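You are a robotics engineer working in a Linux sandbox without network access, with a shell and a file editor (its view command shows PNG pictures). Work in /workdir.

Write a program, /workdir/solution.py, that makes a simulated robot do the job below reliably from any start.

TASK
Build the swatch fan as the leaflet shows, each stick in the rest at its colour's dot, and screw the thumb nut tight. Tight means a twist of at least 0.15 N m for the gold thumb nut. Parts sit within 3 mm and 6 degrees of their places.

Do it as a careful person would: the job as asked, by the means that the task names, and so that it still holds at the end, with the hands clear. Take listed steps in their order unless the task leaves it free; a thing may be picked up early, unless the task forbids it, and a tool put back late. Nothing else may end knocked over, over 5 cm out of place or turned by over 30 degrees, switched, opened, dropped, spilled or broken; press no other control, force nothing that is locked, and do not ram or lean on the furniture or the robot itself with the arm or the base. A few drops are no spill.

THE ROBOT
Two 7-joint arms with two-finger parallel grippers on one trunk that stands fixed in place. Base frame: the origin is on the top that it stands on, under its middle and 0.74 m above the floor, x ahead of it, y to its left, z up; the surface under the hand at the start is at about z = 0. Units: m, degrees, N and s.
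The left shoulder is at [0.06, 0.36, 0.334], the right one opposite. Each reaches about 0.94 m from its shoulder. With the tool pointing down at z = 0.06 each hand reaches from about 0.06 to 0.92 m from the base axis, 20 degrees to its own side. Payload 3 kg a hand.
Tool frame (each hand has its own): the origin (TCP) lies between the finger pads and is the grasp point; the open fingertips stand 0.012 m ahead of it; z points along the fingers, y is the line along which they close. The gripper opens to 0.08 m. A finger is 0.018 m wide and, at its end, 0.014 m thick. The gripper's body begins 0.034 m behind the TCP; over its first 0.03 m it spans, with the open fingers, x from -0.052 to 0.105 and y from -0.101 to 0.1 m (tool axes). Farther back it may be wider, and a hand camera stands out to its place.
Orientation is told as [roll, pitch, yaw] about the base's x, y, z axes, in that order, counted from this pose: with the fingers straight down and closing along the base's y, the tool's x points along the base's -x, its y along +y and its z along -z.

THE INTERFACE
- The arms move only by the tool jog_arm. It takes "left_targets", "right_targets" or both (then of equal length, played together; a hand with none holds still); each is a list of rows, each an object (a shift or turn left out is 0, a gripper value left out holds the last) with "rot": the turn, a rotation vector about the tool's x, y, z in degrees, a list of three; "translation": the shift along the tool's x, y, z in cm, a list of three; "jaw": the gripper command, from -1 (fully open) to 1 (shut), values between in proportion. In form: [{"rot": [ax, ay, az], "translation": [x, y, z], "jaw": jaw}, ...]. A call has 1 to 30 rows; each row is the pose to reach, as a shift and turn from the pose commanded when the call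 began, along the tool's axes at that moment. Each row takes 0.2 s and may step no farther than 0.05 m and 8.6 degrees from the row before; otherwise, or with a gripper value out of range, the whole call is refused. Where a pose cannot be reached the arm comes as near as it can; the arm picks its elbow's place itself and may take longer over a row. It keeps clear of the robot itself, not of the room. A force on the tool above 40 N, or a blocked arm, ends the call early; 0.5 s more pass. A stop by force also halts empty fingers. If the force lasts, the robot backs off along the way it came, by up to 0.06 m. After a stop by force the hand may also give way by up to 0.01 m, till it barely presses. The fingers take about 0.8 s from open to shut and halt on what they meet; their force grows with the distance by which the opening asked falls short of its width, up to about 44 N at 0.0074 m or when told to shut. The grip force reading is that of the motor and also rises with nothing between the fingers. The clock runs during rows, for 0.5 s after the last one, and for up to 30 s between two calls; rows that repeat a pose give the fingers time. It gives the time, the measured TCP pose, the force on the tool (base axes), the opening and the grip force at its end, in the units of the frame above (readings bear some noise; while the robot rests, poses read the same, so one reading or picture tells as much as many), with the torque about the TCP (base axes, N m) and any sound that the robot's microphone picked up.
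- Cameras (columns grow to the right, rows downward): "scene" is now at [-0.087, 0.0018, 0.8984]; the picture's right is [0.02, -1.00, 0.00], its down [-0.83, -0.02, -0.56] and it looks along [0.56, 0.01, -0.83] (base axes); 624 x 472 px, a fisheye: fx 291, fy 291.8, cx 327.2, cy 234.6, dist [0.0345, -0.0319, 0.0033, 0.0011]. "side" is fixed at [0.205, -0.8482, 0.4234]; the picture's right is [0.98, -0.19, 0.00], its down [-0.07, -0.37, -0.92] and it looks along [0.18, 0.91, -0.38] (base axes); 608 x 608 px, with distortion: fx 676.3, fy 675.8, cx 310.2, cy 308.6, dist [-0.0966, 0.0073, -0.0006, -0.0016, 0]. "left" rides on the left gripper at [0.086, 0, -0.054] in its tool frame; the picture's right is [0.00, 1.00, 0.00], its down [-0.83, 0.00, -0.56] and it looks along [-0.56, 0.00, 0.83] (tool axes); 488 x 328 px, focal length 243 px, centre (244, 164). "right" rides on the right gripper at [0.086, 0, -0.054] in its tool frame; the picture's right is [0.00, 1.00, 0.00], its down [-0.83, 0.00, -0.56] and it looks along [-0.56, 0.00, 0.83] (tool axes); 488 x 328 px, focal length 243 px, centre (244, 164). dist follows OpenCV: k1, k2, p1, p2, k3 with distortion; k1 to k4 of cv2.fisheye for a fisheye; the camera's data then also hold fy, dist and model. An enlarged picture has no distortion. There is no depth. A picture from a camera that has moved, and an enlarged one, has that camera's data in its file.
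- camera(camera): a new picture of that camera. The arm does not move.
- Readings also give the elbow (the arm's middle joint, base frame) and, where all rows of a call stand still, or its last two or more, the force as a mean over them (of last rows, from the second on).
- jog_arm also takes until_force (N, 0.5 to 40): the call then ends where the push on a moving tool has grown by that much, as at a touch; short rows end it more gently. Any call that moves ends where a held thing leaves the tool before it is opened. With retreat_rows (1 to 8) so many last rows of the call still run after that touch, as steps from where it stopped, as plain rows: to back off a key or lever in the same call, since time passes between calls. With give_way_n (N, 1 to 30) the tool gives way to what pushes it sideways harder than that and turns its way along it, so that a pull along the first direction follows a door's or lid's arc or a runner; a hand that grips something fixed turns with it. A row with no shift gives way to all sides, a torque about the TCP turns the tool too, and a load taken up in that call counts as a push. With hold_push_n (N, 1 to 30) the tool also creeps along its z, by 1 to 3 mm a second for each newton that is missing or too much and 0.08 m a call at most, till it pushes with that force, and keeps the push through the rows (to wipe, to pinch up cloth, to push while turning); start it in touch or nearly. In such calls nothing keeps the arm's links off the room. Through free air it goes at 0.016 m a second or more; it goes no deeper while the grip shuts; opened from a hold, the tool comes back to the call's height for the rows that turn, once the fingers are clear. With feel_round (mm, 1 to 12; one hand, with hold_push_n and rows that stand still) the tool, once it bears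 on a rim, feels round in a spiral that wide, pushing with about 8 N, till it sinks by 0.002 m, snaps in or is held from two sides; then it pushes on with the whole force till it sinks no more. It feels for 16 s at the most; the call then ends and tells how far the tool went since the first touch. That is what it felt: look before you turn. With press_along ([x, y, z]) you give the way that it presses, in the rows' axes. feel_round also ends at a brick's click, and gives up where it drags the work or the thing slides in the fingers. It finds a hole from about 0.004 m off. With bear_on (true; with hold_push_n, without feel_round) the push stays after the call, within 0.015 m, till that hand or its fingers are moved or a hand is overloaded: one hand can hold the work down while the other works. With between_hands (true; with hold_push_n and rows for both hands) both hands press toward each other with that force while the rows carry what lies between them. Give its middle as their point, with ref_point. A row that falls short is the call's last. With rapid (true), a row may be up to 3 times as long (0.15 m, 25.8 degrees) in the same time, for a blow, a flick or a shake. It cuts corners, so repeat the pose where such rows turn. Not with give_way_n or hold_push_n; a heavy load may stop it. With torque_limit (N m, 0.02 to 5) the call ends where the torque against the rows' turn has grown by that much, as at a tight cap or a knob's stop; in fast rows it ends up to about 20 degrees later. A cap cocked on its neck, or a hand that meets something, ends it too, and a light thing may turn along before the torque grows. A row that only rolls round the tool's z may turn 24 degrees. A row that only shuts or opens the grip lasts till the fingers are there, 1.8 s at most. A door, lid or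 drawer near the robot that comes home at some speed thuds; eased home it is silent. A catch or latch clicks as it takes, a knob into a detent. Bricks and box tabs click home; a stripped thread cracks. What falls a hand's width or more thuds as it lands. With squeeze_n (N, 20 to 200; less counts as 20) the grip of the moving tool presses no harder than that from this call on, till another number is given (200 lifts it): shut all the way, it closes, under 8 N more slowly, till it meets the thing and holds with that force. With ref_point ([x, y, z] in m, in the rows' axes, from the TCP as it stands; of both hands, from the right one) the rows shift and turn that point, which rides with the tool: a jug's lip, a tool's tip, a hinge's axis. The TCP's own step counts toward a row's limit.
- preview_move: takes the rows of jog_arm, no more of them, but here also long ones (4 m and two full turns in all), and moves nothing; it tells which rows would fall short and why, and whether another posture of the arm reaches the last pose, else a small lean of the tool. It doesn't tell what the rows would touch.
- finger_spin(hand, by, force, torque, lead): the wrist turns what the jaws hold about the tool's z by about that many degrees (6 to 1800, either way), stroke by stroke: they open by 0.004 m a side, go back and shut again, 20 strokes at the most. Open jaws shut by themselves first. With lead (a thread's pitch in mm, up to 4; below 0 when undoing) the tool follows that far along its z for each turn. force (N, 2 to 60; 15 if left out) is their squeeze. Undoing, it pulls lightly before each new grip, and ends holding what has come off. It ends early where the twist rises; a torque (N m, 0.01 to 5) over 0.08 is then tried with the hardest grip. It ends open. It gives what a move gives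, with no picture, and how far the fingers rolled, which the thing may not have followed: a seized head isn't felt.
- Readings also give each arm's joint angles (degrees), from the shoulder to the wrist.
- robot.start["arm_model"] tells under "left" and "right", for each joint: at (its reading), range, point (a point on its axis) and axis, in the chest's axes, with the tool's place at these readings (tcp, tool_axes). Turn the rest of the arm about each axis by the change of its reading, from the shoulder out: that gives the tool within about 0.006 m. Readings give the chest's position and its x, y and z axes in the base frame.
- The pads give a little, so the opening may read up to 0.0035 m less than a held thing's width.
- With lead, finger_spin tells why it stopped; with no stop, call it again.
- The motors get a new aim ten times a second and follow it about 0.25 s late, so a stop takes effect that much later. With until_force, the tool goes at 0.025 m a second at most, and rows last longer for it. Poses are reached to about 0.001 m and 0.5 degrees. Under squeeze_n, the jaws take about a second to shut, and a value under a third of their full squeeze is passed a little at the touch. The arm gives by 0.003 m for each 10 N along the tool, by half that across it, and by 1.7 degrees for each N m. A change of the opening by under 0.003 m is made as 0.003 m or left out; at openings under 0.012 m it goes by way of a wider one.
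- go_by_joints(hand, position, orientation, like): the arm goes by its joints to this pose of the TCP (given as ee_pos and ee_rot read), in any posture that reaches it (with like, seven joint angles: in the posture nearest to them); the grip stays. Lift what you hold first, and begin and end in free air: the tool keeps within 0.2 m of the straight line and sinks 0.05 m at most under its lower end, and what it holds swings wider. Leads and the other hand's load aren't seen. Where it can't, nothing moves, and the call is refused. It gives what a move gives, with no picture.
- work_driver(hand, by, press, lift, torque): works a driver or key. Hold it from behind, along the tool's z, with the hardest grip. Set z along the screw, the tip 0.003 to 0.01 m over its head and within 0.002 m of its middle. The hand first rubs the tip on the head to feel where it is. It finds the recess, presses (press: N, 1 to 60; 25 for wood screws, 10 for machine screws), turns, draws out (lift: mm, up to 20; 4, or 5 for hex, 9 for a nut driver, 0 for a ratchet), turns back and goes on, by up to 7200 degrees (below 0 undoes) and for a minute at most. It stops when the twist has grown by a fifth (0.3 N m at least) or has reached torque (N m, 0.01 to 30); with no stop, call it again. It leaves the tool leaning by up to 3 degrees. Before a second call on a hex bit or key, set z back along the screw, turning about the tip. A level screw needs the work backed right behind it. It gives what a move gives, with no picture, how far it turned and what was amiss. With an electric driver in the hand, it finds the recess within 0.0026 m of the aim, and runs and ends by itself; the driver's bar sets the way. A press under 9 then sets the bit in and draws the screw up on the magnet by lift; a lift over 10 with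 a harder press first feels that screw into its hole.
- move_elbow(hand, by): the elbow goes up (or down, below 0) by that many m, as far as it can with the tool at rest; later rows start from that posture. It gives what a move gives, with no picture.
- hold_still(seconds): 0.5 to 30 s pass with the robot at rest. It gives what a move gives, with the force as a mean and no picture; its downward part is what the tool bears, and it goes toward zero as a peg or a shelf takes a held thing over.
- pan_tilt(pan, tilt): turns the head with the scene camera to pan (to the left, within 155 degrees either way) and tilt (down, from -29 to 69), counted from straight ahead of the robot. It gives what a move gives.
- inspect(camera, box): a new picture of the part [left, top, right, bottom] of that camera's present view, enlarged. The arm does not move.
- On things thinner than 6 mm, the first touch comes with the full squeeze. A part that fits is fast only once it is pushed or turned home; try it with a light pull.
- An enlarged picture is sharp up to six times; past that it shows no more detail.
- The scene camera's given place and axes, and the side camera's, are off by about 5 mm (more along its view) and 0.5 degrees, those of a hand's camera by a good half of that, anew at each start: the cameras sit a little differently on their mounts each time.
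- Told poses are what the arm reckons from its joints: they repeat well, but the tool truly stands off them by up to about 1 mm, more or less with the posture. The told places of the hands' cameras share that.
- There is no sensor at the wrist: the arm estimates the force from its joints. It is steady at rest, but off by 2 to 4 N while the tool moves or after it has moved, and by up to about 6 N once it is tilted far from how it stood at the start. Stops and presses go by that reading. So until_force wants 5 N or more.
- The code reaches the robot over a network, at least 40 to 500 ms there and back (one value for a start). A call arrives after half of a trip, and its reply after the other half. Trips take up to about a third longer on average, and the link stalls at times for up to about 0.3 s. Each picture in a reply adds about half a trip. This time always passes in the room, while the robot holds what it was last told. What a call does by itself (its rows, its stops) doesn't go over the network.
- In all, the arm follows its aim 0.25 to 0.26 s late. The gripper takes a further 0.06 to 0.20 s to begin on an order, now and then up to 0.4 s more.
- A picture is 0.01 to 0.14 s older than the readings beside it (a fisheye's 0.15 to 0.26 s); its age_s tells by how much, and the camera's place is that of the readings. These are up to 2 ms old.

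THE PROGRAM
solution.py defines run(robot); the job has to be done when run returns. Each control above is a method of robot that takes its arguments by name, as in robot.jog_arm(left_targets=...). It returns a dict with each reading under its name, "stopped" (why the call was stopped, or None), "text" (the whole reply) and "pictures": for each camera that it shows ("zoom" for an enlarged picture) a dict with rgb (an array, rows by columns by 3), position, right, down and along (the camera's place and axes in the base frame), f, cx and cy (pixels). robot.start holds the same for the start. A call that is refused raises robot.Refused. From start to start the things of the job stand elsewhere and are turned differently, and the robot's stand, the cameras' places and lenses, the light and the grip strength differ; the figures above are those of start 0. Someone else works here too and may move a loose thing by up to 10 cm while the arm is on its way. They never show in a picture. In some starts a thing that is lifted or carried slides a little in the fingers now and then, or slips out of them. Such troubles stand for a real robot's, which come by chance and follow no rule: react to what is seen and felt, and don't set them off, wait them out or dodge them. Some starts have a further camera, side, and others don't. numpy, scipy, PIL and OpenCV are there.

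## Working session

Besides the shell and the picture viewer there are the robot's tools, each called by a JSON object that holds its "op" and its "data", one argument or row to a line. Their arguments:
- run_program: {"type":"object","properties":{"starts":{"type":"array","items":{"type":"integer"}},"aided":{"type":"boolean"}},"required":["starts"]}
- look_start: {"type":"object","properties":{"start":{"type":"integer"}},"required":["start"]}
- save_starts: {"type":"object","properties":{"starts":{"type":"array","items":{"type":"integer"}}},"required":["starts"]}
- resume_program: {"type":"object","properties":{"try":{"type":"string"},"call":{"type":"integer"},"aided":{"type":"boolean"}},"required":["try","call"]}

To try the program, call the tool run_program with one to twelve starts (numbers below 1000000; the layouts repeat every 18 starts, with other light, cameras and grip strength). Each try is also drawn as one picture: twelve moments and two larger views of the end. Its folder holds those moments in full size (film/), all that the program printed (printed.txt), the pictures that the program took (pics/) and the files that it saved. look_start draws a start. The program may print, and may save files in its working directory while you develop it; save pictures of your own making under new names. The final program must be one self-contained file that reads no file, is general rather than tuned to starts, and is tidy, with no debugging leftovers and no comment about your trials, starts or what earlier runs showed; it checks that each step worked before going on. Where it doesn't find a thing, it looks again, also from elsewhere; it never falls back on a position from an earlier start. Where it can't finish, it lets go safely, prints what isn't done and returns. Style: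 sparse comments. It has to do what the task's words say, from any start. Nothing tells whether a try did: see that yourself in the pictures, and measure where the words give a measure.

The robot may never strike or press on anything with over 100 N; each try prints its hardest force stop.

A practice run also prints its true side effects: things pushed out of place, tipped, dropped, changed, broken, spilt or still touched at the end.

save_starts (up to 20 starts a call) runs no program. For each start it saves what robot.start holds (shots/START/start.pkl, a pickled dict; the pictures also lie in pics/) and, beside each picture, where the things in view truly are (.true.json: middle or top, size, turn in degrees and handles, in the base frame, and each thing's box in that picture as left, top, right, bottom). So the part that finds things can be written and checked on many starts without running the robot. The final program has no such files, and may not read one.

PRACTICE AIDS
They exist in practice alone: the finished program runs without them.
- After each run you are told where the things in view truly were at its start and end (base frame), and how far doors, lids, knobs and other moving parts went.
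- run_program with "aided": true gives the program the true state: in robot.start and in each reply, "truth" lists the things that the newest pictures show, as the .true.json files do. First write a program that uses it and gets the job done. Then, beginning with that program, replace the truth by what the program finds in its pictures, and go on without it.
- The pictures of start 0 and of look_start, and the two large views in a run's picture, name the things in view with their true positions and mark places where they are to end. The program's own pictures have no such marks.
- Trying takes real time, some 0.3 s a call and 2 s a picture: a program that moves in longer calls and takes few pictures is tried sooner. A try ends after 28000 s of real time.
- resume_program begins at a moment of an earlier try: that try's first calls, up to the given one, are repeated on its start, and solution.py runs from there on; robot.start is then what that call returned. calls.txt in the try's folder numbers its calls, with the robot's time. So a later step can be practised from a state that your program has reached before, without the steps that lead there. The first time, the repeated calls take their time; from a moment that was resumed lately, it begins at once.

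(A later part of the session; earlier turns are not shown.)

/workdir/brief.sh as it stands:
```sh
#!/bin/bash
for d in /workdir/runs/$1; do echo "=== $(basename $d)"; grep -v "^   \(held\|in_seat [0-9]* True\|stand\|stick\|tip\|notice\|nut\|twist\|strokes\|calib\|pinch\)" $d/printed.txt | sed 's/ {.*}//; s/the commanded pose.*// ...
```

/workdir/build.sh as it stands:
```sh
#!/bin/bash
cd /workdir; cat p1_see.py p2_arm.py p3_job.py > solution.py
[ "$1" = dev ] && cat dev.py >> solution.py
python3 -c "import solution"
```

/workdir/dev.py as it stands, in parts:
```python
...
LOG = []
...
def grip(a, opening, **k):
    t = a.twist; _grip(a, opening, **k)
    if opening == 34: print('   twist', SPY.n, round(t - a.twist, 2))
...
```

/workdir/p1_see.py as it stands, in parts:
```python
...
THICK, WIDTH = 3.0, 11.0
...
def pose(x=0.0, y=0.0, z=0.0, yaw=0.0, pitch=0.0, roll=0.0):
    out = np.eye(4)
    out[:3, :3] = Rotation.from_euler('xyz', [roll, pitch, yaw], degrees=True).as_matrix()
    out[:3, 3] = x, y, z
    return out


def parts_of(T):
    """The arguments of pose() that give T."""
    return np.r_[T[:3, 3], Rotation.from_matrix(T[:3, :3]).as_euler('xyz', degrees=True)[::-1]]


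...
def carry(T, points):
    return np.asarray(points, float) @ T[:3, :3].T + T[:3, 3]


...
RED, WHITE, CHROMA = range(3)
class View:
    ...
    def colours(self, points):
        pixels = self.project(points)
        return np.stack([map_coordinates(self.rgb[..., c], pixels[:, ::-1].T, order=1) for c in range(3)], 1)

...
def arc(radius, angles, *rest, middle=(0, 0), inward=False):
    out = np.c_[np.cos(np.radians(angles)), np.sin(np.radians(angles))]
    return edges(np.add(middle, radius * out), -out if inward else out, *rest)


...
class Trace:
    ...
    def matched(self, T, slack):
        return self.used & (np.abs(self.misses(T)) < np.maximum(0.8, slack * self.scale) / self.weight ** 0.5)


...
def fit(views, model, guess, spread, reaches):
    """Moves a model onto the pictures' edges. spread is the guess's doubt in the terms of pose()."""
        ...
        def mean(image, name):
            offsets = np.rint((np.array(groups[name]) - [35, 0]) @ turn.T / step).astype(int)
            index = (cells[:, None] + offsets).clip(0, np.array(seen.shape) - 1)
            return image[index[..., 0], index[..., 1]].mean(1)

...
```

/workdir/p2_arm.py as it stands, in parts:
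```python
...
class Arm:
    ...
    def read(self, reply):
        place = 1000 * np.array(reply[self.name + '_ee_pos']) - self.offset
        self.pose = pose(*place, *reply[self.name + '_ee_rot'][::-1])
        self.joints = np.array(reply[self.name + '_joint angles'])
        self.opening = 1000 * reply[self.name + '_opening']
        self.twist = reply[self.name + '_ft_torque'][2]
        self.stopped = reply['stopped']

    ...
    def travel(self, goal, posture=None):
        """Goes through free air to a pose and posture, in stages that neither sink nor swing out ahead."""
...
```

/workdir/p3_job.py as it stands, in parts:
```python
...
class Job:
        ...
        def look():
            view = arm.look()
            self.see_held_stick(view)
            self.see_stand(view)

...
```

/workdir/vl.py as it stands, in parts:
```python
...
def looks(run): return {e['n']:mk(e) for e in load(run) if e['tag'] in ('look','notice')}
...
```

```bash
cd /workdir && cat dev.py && cat vl.py && cat sheet.py && cat lay.py && cat an16.py && ls runs && ls runs/023_start34 && nproc
```

```text
# ================================================================ dev harness
import pickle, traceback
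np.set_printoptions(precision=2, suppress=True, linewidth=170)
LOG = []
ARM_MODEL = {'left': {'at': [25.87, 15.21, 4.44, 101.84, -1.31, 63.01, 30.79], 'range': [[-164.0, 164.0], [-99.0, 99.0], [-164.0, 164.0], [6.0, 174.0], [-164.0, 164.0], [-33.0, 179.0], [-209.0, 119.0]], 'point': [[0.06, 0.36, 0.0], [0.06, 0.36, 0.0], [0.1346, 0.3238, 0.305], [0.2032, 0.2834, 0.2834], [0.5304, 0.091, 0.1825], [0.5304, 0.091, 0.1825], [0.606, 0.046, 0.0755]], 'axis': [[0.0, 0.0, -1.0], [0.4363, 0.8998, 0.0], [-0.2361, 0.1145, -0.965], [0.5023, 0.8645, -0.0203], [-0.7657, 0.4556, 0.454], [0.5113, 0.8594, 0.0001], [0.0002, -0.0002, 1.0]], 'slides': [False, False, False, False, False, False, False], 'tcp': [0.606, 0.046, -0.0245], 'tool_axes': [[-1.0, -0.0006, 0.0002], [-0.0006, 1.0, 0.0002], [-0.0002, 0.0002, -1.0]]}, 'right': {'at': [-1.0, -40.21, -1.16, 156.46, -0.99, 63.82, -1.47], 'range': [[-164.0, 164.0], [-99.0, 99.0], [-164.0, 164.0], [6.0, 174.0], [-164.0, 164.0], [-33.0, 179.0], [-209.0, 119.0]], 'point': [[0.06, -0.36, 0.0], [0.06, -0.36, 0.0], [-0.144, -0.3564, 0.2414], [-0.081, -0.3592, 0.2946], [0.2997, -0.3705, 0.1987], [0.2997, -0.3705, 0.1987], [0.3875, -0.373, 0.0916]], 'axis': [[0.0, 0.0, 1.0], [0.0174, 0.9998, 0.0], [-0.6454, 0.0113, 0.7637], [0.0329, 0.9994, 0.0131], [0.8965, -0.0237, -0.4424], [0.0253, 0.9997, -0.0024], [-0.0014, -0.0023, -1.0]], 'slides': [False, False, False, False, False, False, False], 'tcp': [0.3874, -0.3732, -0.0084], 'tool_axes': [[-1.0, -0.0004, 0.0014], [-0.0004, 1.0, -0.0023], [-0.0014, -0.0023, -1.0]]}}
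class Spy:
    def __init__(s, r): s._r = r; s.start = {'arm_model': ARM_MODEL, **r.start}; s.Refused = r.Refused; s.n = 0
    def __getattr__(s, name):
        f = getattr(s._r, name)
        def call(**kw):
            s.n += 1
            try: r = f(**kw)
            except s.Refused as e:
                print('  #', s.n, name, 'REFUSED', str(e)[:200]); raise
            s.last = r
            h = kw.get('hand') or next((k[:-8] for k in kw if k.endswith('_targets')), None)
            if h and (VERBOSE and name!='go_by_joints' or r['stopped'] or name == 'finger_spin'):
                print('  #', s.n, name, h, r['t'], r[h+'_ee_pos'], r[h+'_ee_rot'], r[h+'_joint angles'] if name=='go_by_joints' else '', 'F', r[h+'_force'], r[h+'_opening'], r[h+'_grasp_force'], (r['stopped'] or '')[:150])
            if name == 'finger_spin' or 'sound' in r['text'].lower() or 'heard' in r['text'].lower(): print('     TEXT', ' | '.join(l for l in r['text'].split('\n') if not l.startswith(('left_','right_','chest','head','t:')))[:600])
            return r
        return call
VERBOSE = False
def trace(owner, name, show):
    f = owner[name] if isinstance(owner, dict) else getattr(owner, name)
    def g(*a, **k):
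        r = f(*a, **k); show(r, *a); return r
    owner.__setitem__(name, g) if isinstance(owner, dict) else setattr(owner, name, g)
P = lambda T: None if T is None else parts_of(T)
def keep(view, tag, **k):
    LOG.append(dict(tag=tag, n=SPY.n, told=view.told, camera=view.camera, f=view.f, middle=view.middle, rgb=cv2.imencode('.png', view.rgb.astype(np.uint8))[1] if tag in ('look', 'notice') else None, hand=getattr(view,'hand',None), last_row=view.last_row, **k))
trace(Job, 'see_stand', lambda r, j, v, *a: (print('   stand', SPY.n, P(r)[:4]), keep(v, 'stand', T=r, seated=j.seated)))
trace(Job, 'see_stick', lambda r, j, v, *a: (print('   stick', SPY.n, P(r)[:5]), keep(v, 'stick', T=r)))
trace(Job, 'see_held_stick', lambda r, j, v, *a: (print('   held', SPY.n, P(inv(j.held))[:5], 'eye', r[:3, 3] - j.places.get('stand', np.eye(4))[:3, 3]), keep(v, 'held', T=r)))
trace(globals(), 'find_post_tip', lambda r, v, g: (print('   tip', SPY.n, r[0] - g, round(r[1], 2)), keep(v, 'tip', guess=g, r=r)))
trace(globals(), 'camera_correction', lambda r, *a: print('   calib', P(r[0]), P(r[1])[:4], r[2]))
trace(globals(), 'in_seat', lambda r, S, T, i: print('   in_seat', SPY.n, r, (carry(inv(S @ seat(i)) @ T, [[0, 0, 0], [88, 0, 0]]) - [[0, 0, 0], [88, 0, 0]]).ravel()))
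trace(Arm, 'learn_offset', lambda r, a, v: print('   offset', a.name, a.offset, a.mount[:3, 3]))
trace(Job, 'centre', lambda r, j, *a: print('   centred', SPY.n, r))
trace(Job, 'notice', lambda r, j, v: (print('   notice', SPY.n, {k: P(T)[[0, 1, 3]].round().astype(int).tolist() for k, T in j.places.items()}), keep(v, 'notice')))
trace(Job, 'choose', lambda r, j, n, o: print('CHOOSE', n, *((r[0].name, r[1]) if isinstance(r, tuple) else (r.name,)), {(k[0].name[0] + str(k[1]) if isinstance(k, tuple) else k.name): round(float(v), 1) for k, v in o.items() if v < 20}))
trace(Job, 'plan_strokes', lambda r, j, a: print('   strokes', a.name, round(r[0], 1), r[1:]))
trace(Job, 'see_nut', lambda r, j, *v: print('   nut', SPY.n, P(r)[:3], 'in hand', P(inv(v[-1].hand) @ r)[:3]))
trace(Job, 'see_held_nut', lambda r, j: print('   held nut', SPY.n, P(j.held)[:3], r[:3, 3] - j.places['stand'][:3, 3]))
trace(Job, 'pinch', lambda r, j, a, *k: print('   pinch', SPY.n, a.opening, SPY.last[a.name + '_grasp_force']))
trace(Job, 'see_nut_on_post', lambda r, j, *v: print('   nut on post', SPY.n, None if r is None else r[:3, 3] - j.places['stand'][:3, 3]))
trace(Arm, 'arrived', lambda r, a, reply, goal: r or a.stopped or print('  # SHORT', SPY.n, a.name, P(goal), P(a.pose), a.joints))
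trace(Arm, 'swing', lambda r, a, T, q: r and np.abs(a.joints - q).max() > 12 and print('  # POSTURE', SPY.n, a.name, q.round(), a.joints.round()))
_grip = Arm.grip
def grip(a, opening, **k):
    t = a.twist; _grip(a, opening, **k)
    if opening == 34: print('   twist', SPY.n, round(t - a.twist, 2))
Arm.grip = grip
trace(Arm, 'look', lambda v, a, *r: keep(v, 'look'))
_run = run
def run(robot):
    global SPY
    SPY = Spy(robot)
    try: _run(SPY)
    except Exception: print(traceback.format_exc())
    print('END t', SPY.last.get('t'), 'calls', SPY.n)
    pickle.dump(LOG, open('log.pkl', 'wb'))
import pickle,numpy as np
from solution import *
def mk(e):
    t=e['told']; v=View(dict(right=t[:3,0],down=t[:3,1],along=t[:3,2],position=t[:3,3]/1000,f=e['f'],cx=e['middle'][0]+.5,cy=e['middle'][1]+.5,rgb=e['rgb']))
    v.camera=e['camera']; v.hand=e['hand']; v.last_row=e['last_row']; return v
def load(run):
    L=pickle.load(open(f'runs/{run}/log.pkl','rb')); ims={}
    for e in L:
        if e['rgb'] is not None:
            if e['rgb'].ndim<3: e['rgb']=cv2.imdecode(e['rgb'],1)
            ims[e['n']]=e['rgb']
    for e in L:
        if e['rgb'] is None: e['rgb']=ims[max(n for n in ims if n<=e['n'])]
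    return L
def looks(run): return {e['n']:mk(e) for e in load(run) if e['tag'] in ('look','notice')}
def draw(v,model,T,reach=1,scale=2):
    im=cv2.resize(v.rgb.astype(np.uint8),None,fx=scale,fy=scale).copy(); t=Trace(v,model,T,reach); ok=t.matched(T,.5)
    for p,q,o in zip(v.project(carry(T,t.points)),t.found,ok):
        cv2.circle(im,tuple(int(x) for x in (p+.5)*scale),2,(0,255,0) if o else (255,0,0),-1)
    return im[...,::-1]
np.set_printoptions(precision=2,suppress=True,linewidth=170)
import pickle,sys,numpy as np,cv2
run,out=sys.argv[1],sys.argv[2]; cols=int(sys.argv[3]); sel=sys.argv[4:]
from vl import load
L=load(run)
def want(e):
    for s in sel:
        if s==e['tag']: return True
        if s[0].isdigit():
            a,*b=s.split('-'); b=b[0] if b else a
            if int(a)<=e['n']<=int(b): return True
seen=set();ims=[]
for e in sorted(L,key=lambda e:(e['n'],e['tag']=='look')):
    if want(e) and e['n'] not in seen:
        seen.add(e['n']); im=cv2.resize(e['rgb'],(488,328)).copy(); cv2.putText(im,f"{e['n']} {e['tag']}",(5,20),0,.6,(255,255,0),2); ims.append(im)
while len(ims)%cols: ims.append(0*ims[0])
cv2.imwrite(out,np.vstack([np.hstack(ims[i:i+cols]) for i in range(0,len(ims),cols)])[...,::-1])
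import json,glob,pickle,numpy as np
from solution import *
np.set_printoptions(precision=2,suppress=True,linewidth=200)
def layout(s):
    f=sorted(glob.glob(f'shots/{s}/pics/*.true.json')); out={}
    for g in f:
        T=json.load(open(g)); T=T if isinstance(T,list) else T.get('things',T)
        for t in T:
            n=t['name']; c=np.array(t['centre'])*1000
            if n=='swatch stand': out['stand']=pose(c[0],c[1],0,t['yaw']+90)@pose(-52.7)
            elif 'stick' in n: out[n.split()[0]]=pose(c[0],c[1],20,t['yaw']+90)@pose(-59.5)
            elif 'nut' in n: out['nut']=pose(c[0],c[1],22)
            elif 'leaflet' in n: out['leaflet']=pose(c[0],c[1],0,t['yaw']+90)
    return out
def chains(s):
    st=pickle.load(open(f'shots/{s}/start.pkl','rb')); return Chain(st,'left',1),Chain(st,'right',-1)
from vl import *
import pickle,itertools
st=pickle.load(open('shots/0/start.pkl','rb')); c=Chain(st,'left',1)
rng=np.random.default_rng(0)
for x,z,lean in itertools.product((300,340,380),(190,260),(0,22)):
    T=pose(x,4,z,0,0,-90)@pose(pitch=lean)
    res=[]
    for k in range(25):
        s,q=c.solve(T,[rng.uniform(-40,90),rng.uniform(-60,60),rng.uniform(-90,90),140,rng.uniform(-120,120),rng.uniform(20,150),rng.uniform(-160,90)]); res.append((s,q))
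    s,q=min(res,key=lambda r:r[0]); H,pl=c.forward(q)
    print(x,z,lean,'zaxis',T[:3,2].round(1),round(s,1),q.round(),'elbow',pl[3].round(),'wrist',pl[4].round(),'err',np.round(apart(H,T),1))
002_start0
003_start0
004_start3
005_start3
006_start11
006_start13
006_start4
007_start3
008_start3
009_start3
010_start3
011_start3
012_start3
013_start3
014_start3
015_start3
016_start3
017_start3
018_start0
018_start14
018_start6
019_start14
020_start6
021_start14
021_start15
021_start5
021_start7
022_start14
022_start5
023_start19
023_start20
023_start26
023_start27
023_start28
023_start34
023_start35
023_start7
calls.txt
film
film.png
log.pkl
pics
printed.txt
solution.py
2
```

```bash
cd /workdir && sed -n 170,215p runs/023_start34/calls.txt | cut -c1-260; ./brief.sh '023_start34' | head -40
```

```text
170 281.0 s jog_arm
171 281.4 s camera
172 284.0 s jog_arm
173 285.5 s jog_arm
174 287.4 s go_by_joints
175 289.2 s go_by_joints
176 289.6 s camera
177 291.5 s jog_arm
178 291.9 s camera
179 295.4 s jog_arm
180 295.8 s camera
181 298.1 s jog_arm
182 300.6 s jog_arm
183 300.9 s camera
184 302.9 s jog_arm
185 304.7 s go_by_joints
186 306.4 s jog_arm
187 308.4 s jog_arm
188 310.4 s go_by_joints
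189 313.0 s go_by_joints
190 314.7 s go_by_joints
191 316.1 s pan_tilt
192 316.5 s inspect
193 318.7 s inspect
194 320.7 s inspect
195 322.3 s inspect
196 326.0 s go_by_joints
197 328.5 s go_by_joints
198 330.1 s go_by_joints
199 330.4 s camera
200 334.6 s go_by_joints
201 336.6 s go_by_joints
202 338.4 s go_by_joints
203 340.9 s go_by_joints
204 342.8 s go_by_joints
205 344.4 s go_by_joints
206 346.0 s go_by_joints
207 346.4 s camera
208 349.9 s go_by_joints
209 351.6 s go_by_joints
210 353.4 s go_by_joints
211 353.8 s camera
212 358.1 s go_by_joints
213 360.1 s jog_arm
214 362.4 s go_by_joints
215 364.0 s go_by_joints
=== 023_start34
[purple right 0] 
   offset right [ 0.27 -0.25  0.  ] [-86.36  -0.22  53.8 ]
   centred 47 True
[blue left 0] 
   offset left [ 0.04 -0.81  0.  ] [-86.19  -0.11  53.4 ]
   centred 97 True
[teal left 0] 
   centred 129 True
[green left 22] 
   centred 163 True
[yellow left 0] 
  # 185 go_by_joints left 304.7 [0.3504, 0.1291, 0.1158] [0.3, -0.2, -10.2] [44.4, -2.2, -6.1, 161.5, -1.7, 20.6, 29.7] F [-0.2, -1.6, -0.6] 0.0 28.2 stopped (left hand): the held thing left the tool; 
     TEXT heard: thud | stopped (left hand): the held thing left the tool; 
yellow stick: the left arm did not get to its goal
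  # 213 go_by_joints REFUSED it found no way there; nothing moved
  # SHORT 214 right [340.   237.71 306.37   0.69  -0.45  -0.28] [340.03 297.75 279.6    0.5   -0.    -0.1 ] [65.  32.8  2.5 79.4 -1.6 67.9 67.3]
  # 247 go_by_joints REFUSED it found no way there; nothing moved
  # SHORT 248 right [340.   240.93 306.68  91.31   0.5   -0.91] [340.33 297.75 279.9  118.     0.5   -0.5 ] [ 65.5  32.7   2.   79.5  -1.9  67.8 -50. ]
yellow stick: the yellow was not found
  # 263 go_by_joints REFUSED it found no way there; nothing moved
  # SHORT 264 left [ 340.   -241.96  307.78  -91.25    0.43    0.76] [ 339.86 -300.49  281.6  -118.3     0.5     0.5 ] [ 65.8  33.3   2.   78.3  -1.9  68.4 -50.3]
  # 291 go_by_joints REFUSED it found no way there; nothing moved
  # SHORT 292 right [340.   238.99 306.92   0.7   -0.48  -0.35] [339.93 299.15 279.3    0.5   -0.2   -0.2 ] [65.2 33.1  2.4 78.9 -1.8 68.2 67.4]
  # 325 go_by_joints REFUSED it found no way there; nothing moved
  # SHORT 326 right [340.   238.94 306.59  91.24   0.44  -0.91] [339.43 296.85 280.7  118.1    0.4   -0.8 ] [ 65.6  32.2   2.   80.3  -2.   67.2 -50. ]
yellow stick: the yellow was not found
  # 341 go_by_joints REFUSED it found no way there; nothing moved
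  # SHORT 342 left [ 340.   -239.47  306.87  -91.08    0.33    0.67] [ 339.96 -297.89  280.6  -118.4     0.4     0.7 ] [ 65.8  32.7   1.8  79.5  -1.8  67.6 -50.4]
  # 369 go_by_joints REFUSED it found no way there; nothing moved
  # SHORT 370 right [340.   238.89 307.32   0.65  -0.42  -0.27] [339.93 299.05 279.9    0.5   -0.1   -0.1 ] [65.3 32.9  2.3 79.1 -1.4 68.  67.2]
  # 403 go_by_joints REFUSED it found no way there; nothing moved
  # SHORT 404 right [340.   240.56 306.44  91.16   0.53  -0.73] [339.93 297.35 280.5  117.5    0.3   -0.4 ] [ 65.7  32.5   1.8  79.7  -1.6  67.7 -49.8]
yellow stick: the yellow was not found
  # 419 go_by_joints REFUSED it found no way there; nothing moved
  # SHORT 420 left [ 340.   -239.59  307.3   -90.74    0.23    0.46] [ 339.86 -298.09  279.7  -118.2     0.2     0.2 ] [ 66.2  32.9   1.1  79.2  -1.   67.9 -50.7]
  # 447 go_by_joints REFUSED it found no way there; nothing moved
  # SHORT 448 right [340.   237.71 306.71   0.71  -0.49  -0.3 ] [339.23 298.55 279.5    0.4   -0.2   -0.1 ] [65.2 32.8  2.5 79.3 -1.8 67.9 67.5]
  # 481 go_by_joints REFUSED it found no way there; nothing moved
  # SHORT 482 right [340.   239.35 306.7   91.14   0.42  -0.63] [339.93 298.05 279.2  118.8    0.4   -0.5 ] [ 65.3  32.7   2.4  79.7  -2.   67.6 -50.8]
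```

```bash
cd /workdir && cp p1_see.py p1_v23.bak && cp p2_arm.py p2_v23.bak && cp p3_job.py p3_v23.bak && python3 - <<'E'
s=open('dev.py').read()
s=s.replace("LOG = []\n","""LOG = []
import builtins
DETAIL = []
def print(*a, **k):
    line = ' '.join(str(x) for x in a); DETAIL.append(line)
    if not line.startswith(('  ', 'CHOOSE')) or 'heard' in line: builtins.print(line[:200])
""",1)
s=s.replace("    pickle.dump(LOG, open('log.pkl', 'wb'))","    pickle.dump(LOG, open('log.pkl', 'wb')); open('detail.txt', 'w').write('\\n'.join(DETAIL) + '\\n')")
open('dev.py','w').write(s)
b=open('brief.sh').read().replace('printed.txt','detail.txt')
open('brief.sh','w').write(b)
E
for d in runs/*; do [ -f $d/printed.txt ] && cp -n $d/printed.txt $d/detail.txt; done
./build.sh dev && cat >> solution.py <<'E'
def _run(robot):
    j = Job(robot); j.seated = 4
    arm = j.arms[0]
    arm.grip(20)
    for T in [pose(350, 101, 115, -10), pose(350, 101, 60, -10), pose(330, 101, 115, 50), pose(330, 101, 115, -60), pose(300, 101, 200, 0)]:
        arm.travel(T); arm.look()
    arm.travel(pose(350, 101, 80, -10)); arm.look([350, 101, 5], 2)
E
sed -n 1,12p runs/023_start34/printed.txt | cut -c1-200
```

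```text
   notice 7 {'yellow': [289, 153, 9], 'purple': [282, 195, 9], 'stand': [256, -10, -104]}
   notice 8 {'yellow': [289, 153, 9], 'purple': [282, 195, 9], 'stand': [256, -10, -104], 'red': [275, 237, 9], 'green': [268, 279, 9]}
   notice 9 {'yellow': [289, 153, 9], 'purple': [282, 195, 9], 'stand': [256, -10, -104], 'red': [275, 237, 9], 'green': [268, 279, 9], 'orange': [255, -245, -7], 'teal': [245, -329, -7], 'blue': [250
   notice 10 {'yellow': [289, 153, 9], 'purple': [282, 195, 9], 'stand': [256, -10, -104], 'red': [275, 237, 9], 'green': [268, 279, 9], 'orange': [255, -245, -7], 'teal': [245, -329, -7], 'blue': [25
CHOOSE purple right 0 {'l0': 3.8, 'l12': 0.5, 'l22': 0.9, 'l30': 1.0, 'r0': 0.0, 'r12': 0.9, 'r22': 1.6, 'r30': 1.9}
   stand 15 [ 260.8   -12.32   -1.65 -104.75]
   stand 18 [ 259.31  -11.74   -1.45 -104.71]
   stand 21 [ 261.29  -12.04   -2.18 -104.79]
   stand 23 [ 261.03  -10.67   -2.05 -104.9 ]
   calib [-0.12 -0.34 -2.16 -0.06  0.24 -0.16] [ 259.96  -11.04    0.   -104.65] 0.23569019166677113
   offset right [ 0.27 -0.25  0.  ] [-86.36  -0.22  53.8 ]
   stick 27 [282.24 192.21  21.3    8.67   1.53]
```

{"op": "resume_program", "data": {
  "try": "023_start34",
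  "call": 187,
  "aided": true
}}

```text
start 34: the program ran to its end; ended at 329 s after 15 calls; force stops 0; side effects: none; picture: runs/024_start34/film.png
truly, at the start (base frame, m): swatch stand middle [0.247, -0.062, 0.028], turned 165.0 degrees; purple display stick middle [0.341, 0.202, 0.019], turned -81.0 degrees; blue display stick middle [0.307, -0.292, 0.019], turned -97.0 degrees; teal display stick middle [0.301, -0.334, 0.019], turned -97.0 degrees; green display stick middle [0.329, 0.285, 0.019], turned -81.0 degrees; yellow display stick middle [0.348, 0.16, 0.019], turned -81.0 degrees; orange display stick middle [0.312, -0.251, 0.019], turned -97.0 degrees; red display stick middle [0.335, 0.243, 0.019], turned -81.0 degrees; gold thumb nut middle [0.292, -0.375, 0.015], turned 83.0 degrees; swatch fan leaflet middle [0.55, -0.121, 0.133], turned -89.0 degrees; parts board middle [0.339, 0.222, 0.009], turned -81.0 degrees; parts board middle [0.305, -0.313, 0.009], turned -97.0 degrees
truly, at the end (base frame, m): swatch stand middle [0.247, -0.062, 0.028], turned 165.0 degrees; purple display stick middle [0.312, -0.04, 0.026], turned -120.0 degrees; blue display stick middle [0.296, -0.059, 0.029], turned -144.0 degrees; teal display stick middle [0.272, -0.069, 0.032], turned -170.0 degrees; green display stick middle [0.246, -0.068, 0.035], turned 165.0 degrees; yellow display stick middle [0.35, 0.101, 0.007], turned 29.0 degrees; orange display stick middle [0.312, -0.251, 0.019], turned -97.0 degrees; red display stick middle [0.335, 0.243, 0.019], turned -81.0 degrees; gold thumb nut middle [0.292, -0.375, 0.015], turned 83.0 degrees; parts board middle [0.339, 0.222, 0.009], turned -81.0 degrees; swatch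 fan leaflet middle [0.55, -0.121, 0.133], turned -89.0 degrees; purple towel middle [0.368, 0.464, 0.023], its own corners [[0.29, 0.528, 0.003], [0.362, 0.411, 0.002], [0.479, 0.407, 0.003], [0.334, 0.546, 0.011]], 25% lying open; parts board middle [0.305, -0.313, 0.009], turned -97.0 degrees
END t None calls 15
```

```bash
cd /workdir && python3 sheet.py 024_start34 a.png 3 look && cat runs/024_start34/detail.txt
```

```text
END t None calls 15
```

View /workdir/a.png

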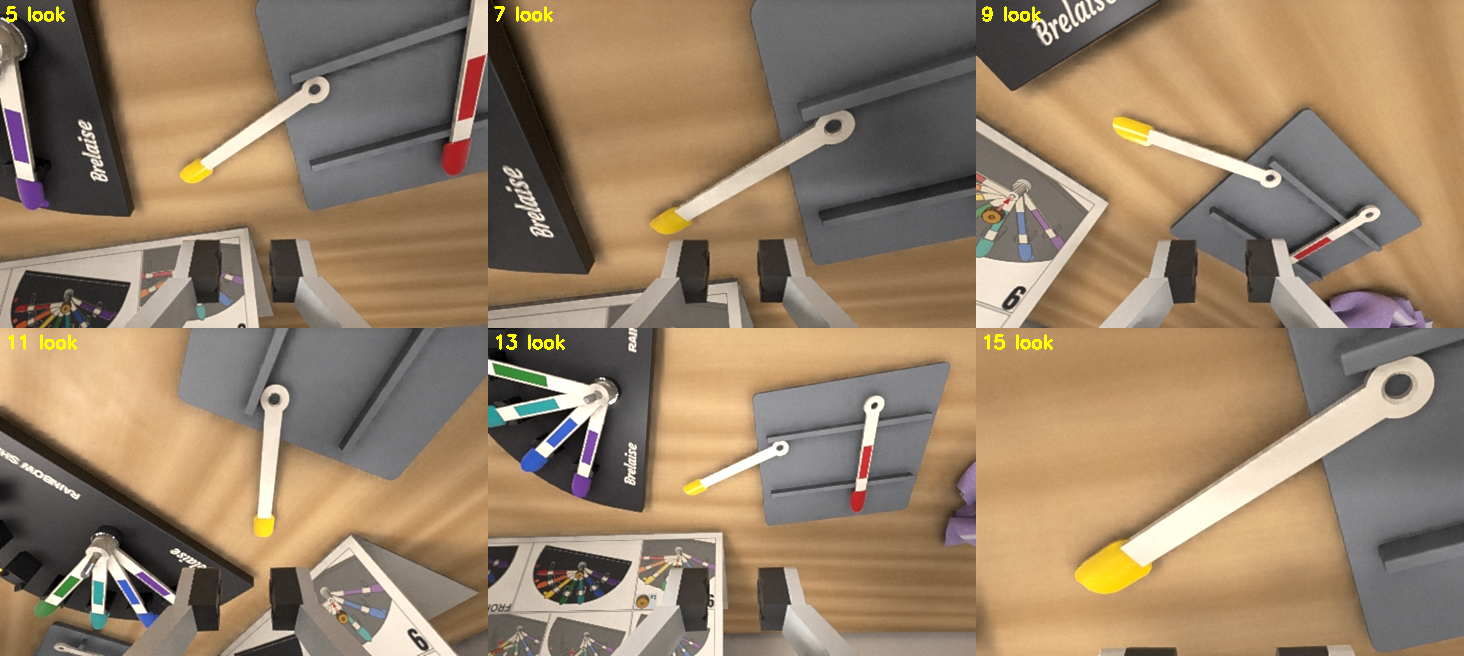

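```bash
cd /workdir && ./build.sh && cat > an17.py <<'E'
from vl import *
V=looks('024_start34'); vs=list(V.values())
M=np.vstack([arc(8.5, np.arange(48, 313, 11), 0, WHITE, -1, THICK), arc(3.5, np.arange(0, 360, 18), 0, WHITE, -1, THICK, inward=True)]+[line((10, s * 5.5), (92, s * 5.5), 26, (0, s), 0, WHITE, -1, THICK) for s in (1,-1)])
g=pose(350,101,8,29+90+180)@pose(-59.5)
for g in (pose(350,101,8,29+90)@pose(-59.5), g):
    T,tr=fit(vs,M,g,(5,5,5,5,5,5),(8,4,2,1)); print(parts_of(T), tr.matched(T,.5).mean())
for v in vs:
    xs=np.arange(90,135,1.0); c=v.colours(carry(T,[[x,0,0] for x in xs])); print(c.min(1).astype(int))
    T1,tr=fit([v],M,T,(5,5,5,5,5,0),(4,2,1)); print('   single',parts_of(T1), tr.matched(T1,.5).mean())
v=vs[-1]; 
x,y=np.meshgrid(np.arange(-15,135,.2),np.arange(-15,15,.2)); P=carry(T,np.c_[x.ravel(),y.ravel(),0*x.ravel()])
ims=[v.colours(P).reshape(*x.shape,3) for v in vs]
cv2.imwrite('a.png',np.vstack(ims)[...,::-1])
E
python3 an17.py
```

```text
[382.27  45.31   5.44 119.57  -3.91   4.36] 0.5463917525773195
[320.81 153.34  12.7  -60.45   3.82  12.68] 0.9072164948453608
[226 223 221 223 225 224 223 226 225 223 219 191 129  76  46  40  38  39  41  42  41  38  36  36  35  35  36  35  35  34  33  33  32  33  38  52  75  87  98 110 114 112
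 112 112 112]
   single [320.78 153.13  12.57 -59.19   6.58  12.78] 0.9278350515463918
[202 199 197 196 194 192 192 188 187 188 185 170 116  55  36  32  30  28  27  28  28  27  29  30  30  33  33  34  31  33  33  32  32  32  41  59  70  84  97  98  99 100
 100 100  98]
   single [321.52 153.94  11.51 -56.91   8.56  12.95] 0.8556701030927835
[224 226 226 227 224 225 226 227 228 226 218 171 115  94  92  86  88  81  87  84  81  84  81  85  77  79  71  76  69  71  69  70  65  64  66  66  77 106 100 112 117 117
 115 116 114]
   single [322.03 156.32   8.74 -56.7    9.48  12.98] 0.9175257731958762
[238 237 237 237 238 239 237 237 238 238 231 209 139  83  52  38  34  32  32  33  33  34  36  37  38  38  38  40  39  38  39  38  40  46  60  80  94 101 110 116 121 121
 120 119 119]
   single [321.32 152.85  12.35 -60.96   0.76  12.66] 0.9896907216494846
[249 249 251 252 252 250 251 252 251 242 225 198 157 129 116 105 101 103  97  95  97  93  91  91  88  85  86  85  83  83  80  77  77  80  86  95 105 110 106 110 116 119
 118 117 118]
   single [320.82 153.1   12.35 -60.12   4.54  12.7 ] 0.979381443298969
[228 232 229 228 229 225 227 225 225 222 221 213  74  29  27  28  27  27  26  29  30  31  31  29  26  27  29  30  30  28  30  29  35  33  34  45  88 113 119 119 119 117
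 118 119 117]
   single [321.07 153.78  11.96 -58.81   6.51  12.8 ] 0.8556701030927835[ WARN:0@0.769] global loadsave.cpp:1063 imwrite_ Unsupported depth image for selected encoder is fallbacked to CV_8U.
```

View /workdir/a.png

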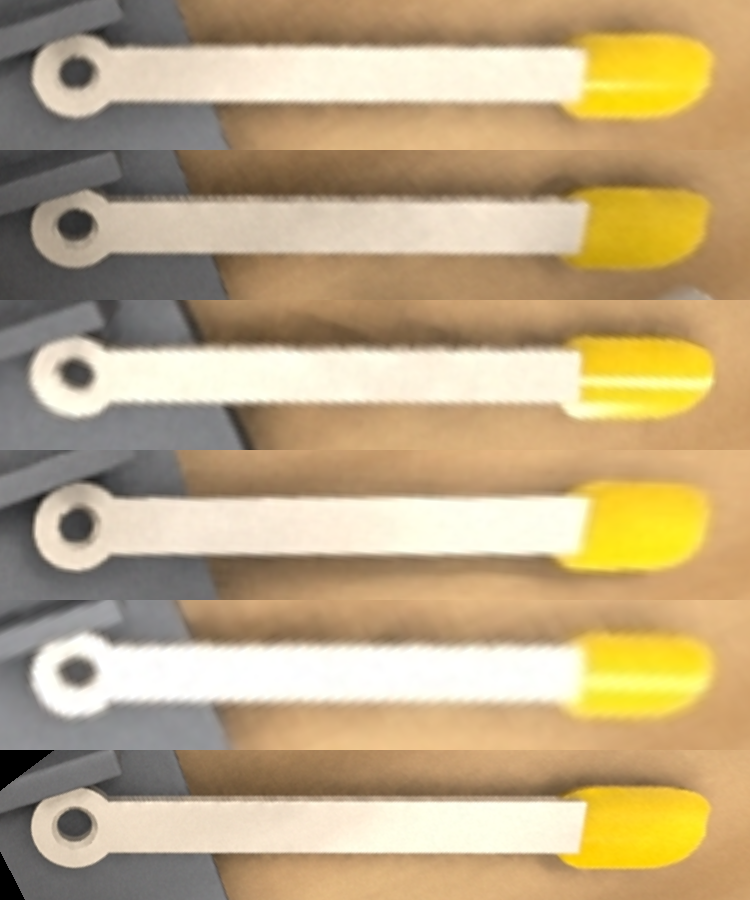

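```bash
cd /workdir && ls shots shots/0/pics && python3 - <<'E'
import cv2,glob,numpy as np
ims=[]
for s in sorted(int(d.split('/')[1]) for d in glob.glob('shots/*')):
    im=cv2.imread(glob.glob(f'shots/{s}/pics/*scene.png')[0]); h,w=im.shape[:2]
    im=cv2.resize(im[int(h*.25):int(h*.85),int(w*.15):int(w*.9)],(330,200)); cv2.putText(im,str(s),(5,20),0,.6,(0,255,255),2); ims.append(im)
while len(ims)%5: ims.append(0*ims[0])
cv2.imwrite('a.png',np.vstack([np.hstack(ims[i:i+5]) for i in range(0,len(ims),5)]))
E
```

```text
shots:
0
1
10
11
12
13
14
15
16
17
2
3
4
5
6
7
8
9

shots/0/pics:
000_left.json
000_left.png
000_left.true.json
000_right.json
000_right.png
000_right.true.json
000_scene.json
000_scene.png
000_scene.true.json
000_side.json
000_side.png
000_side.true.json
```

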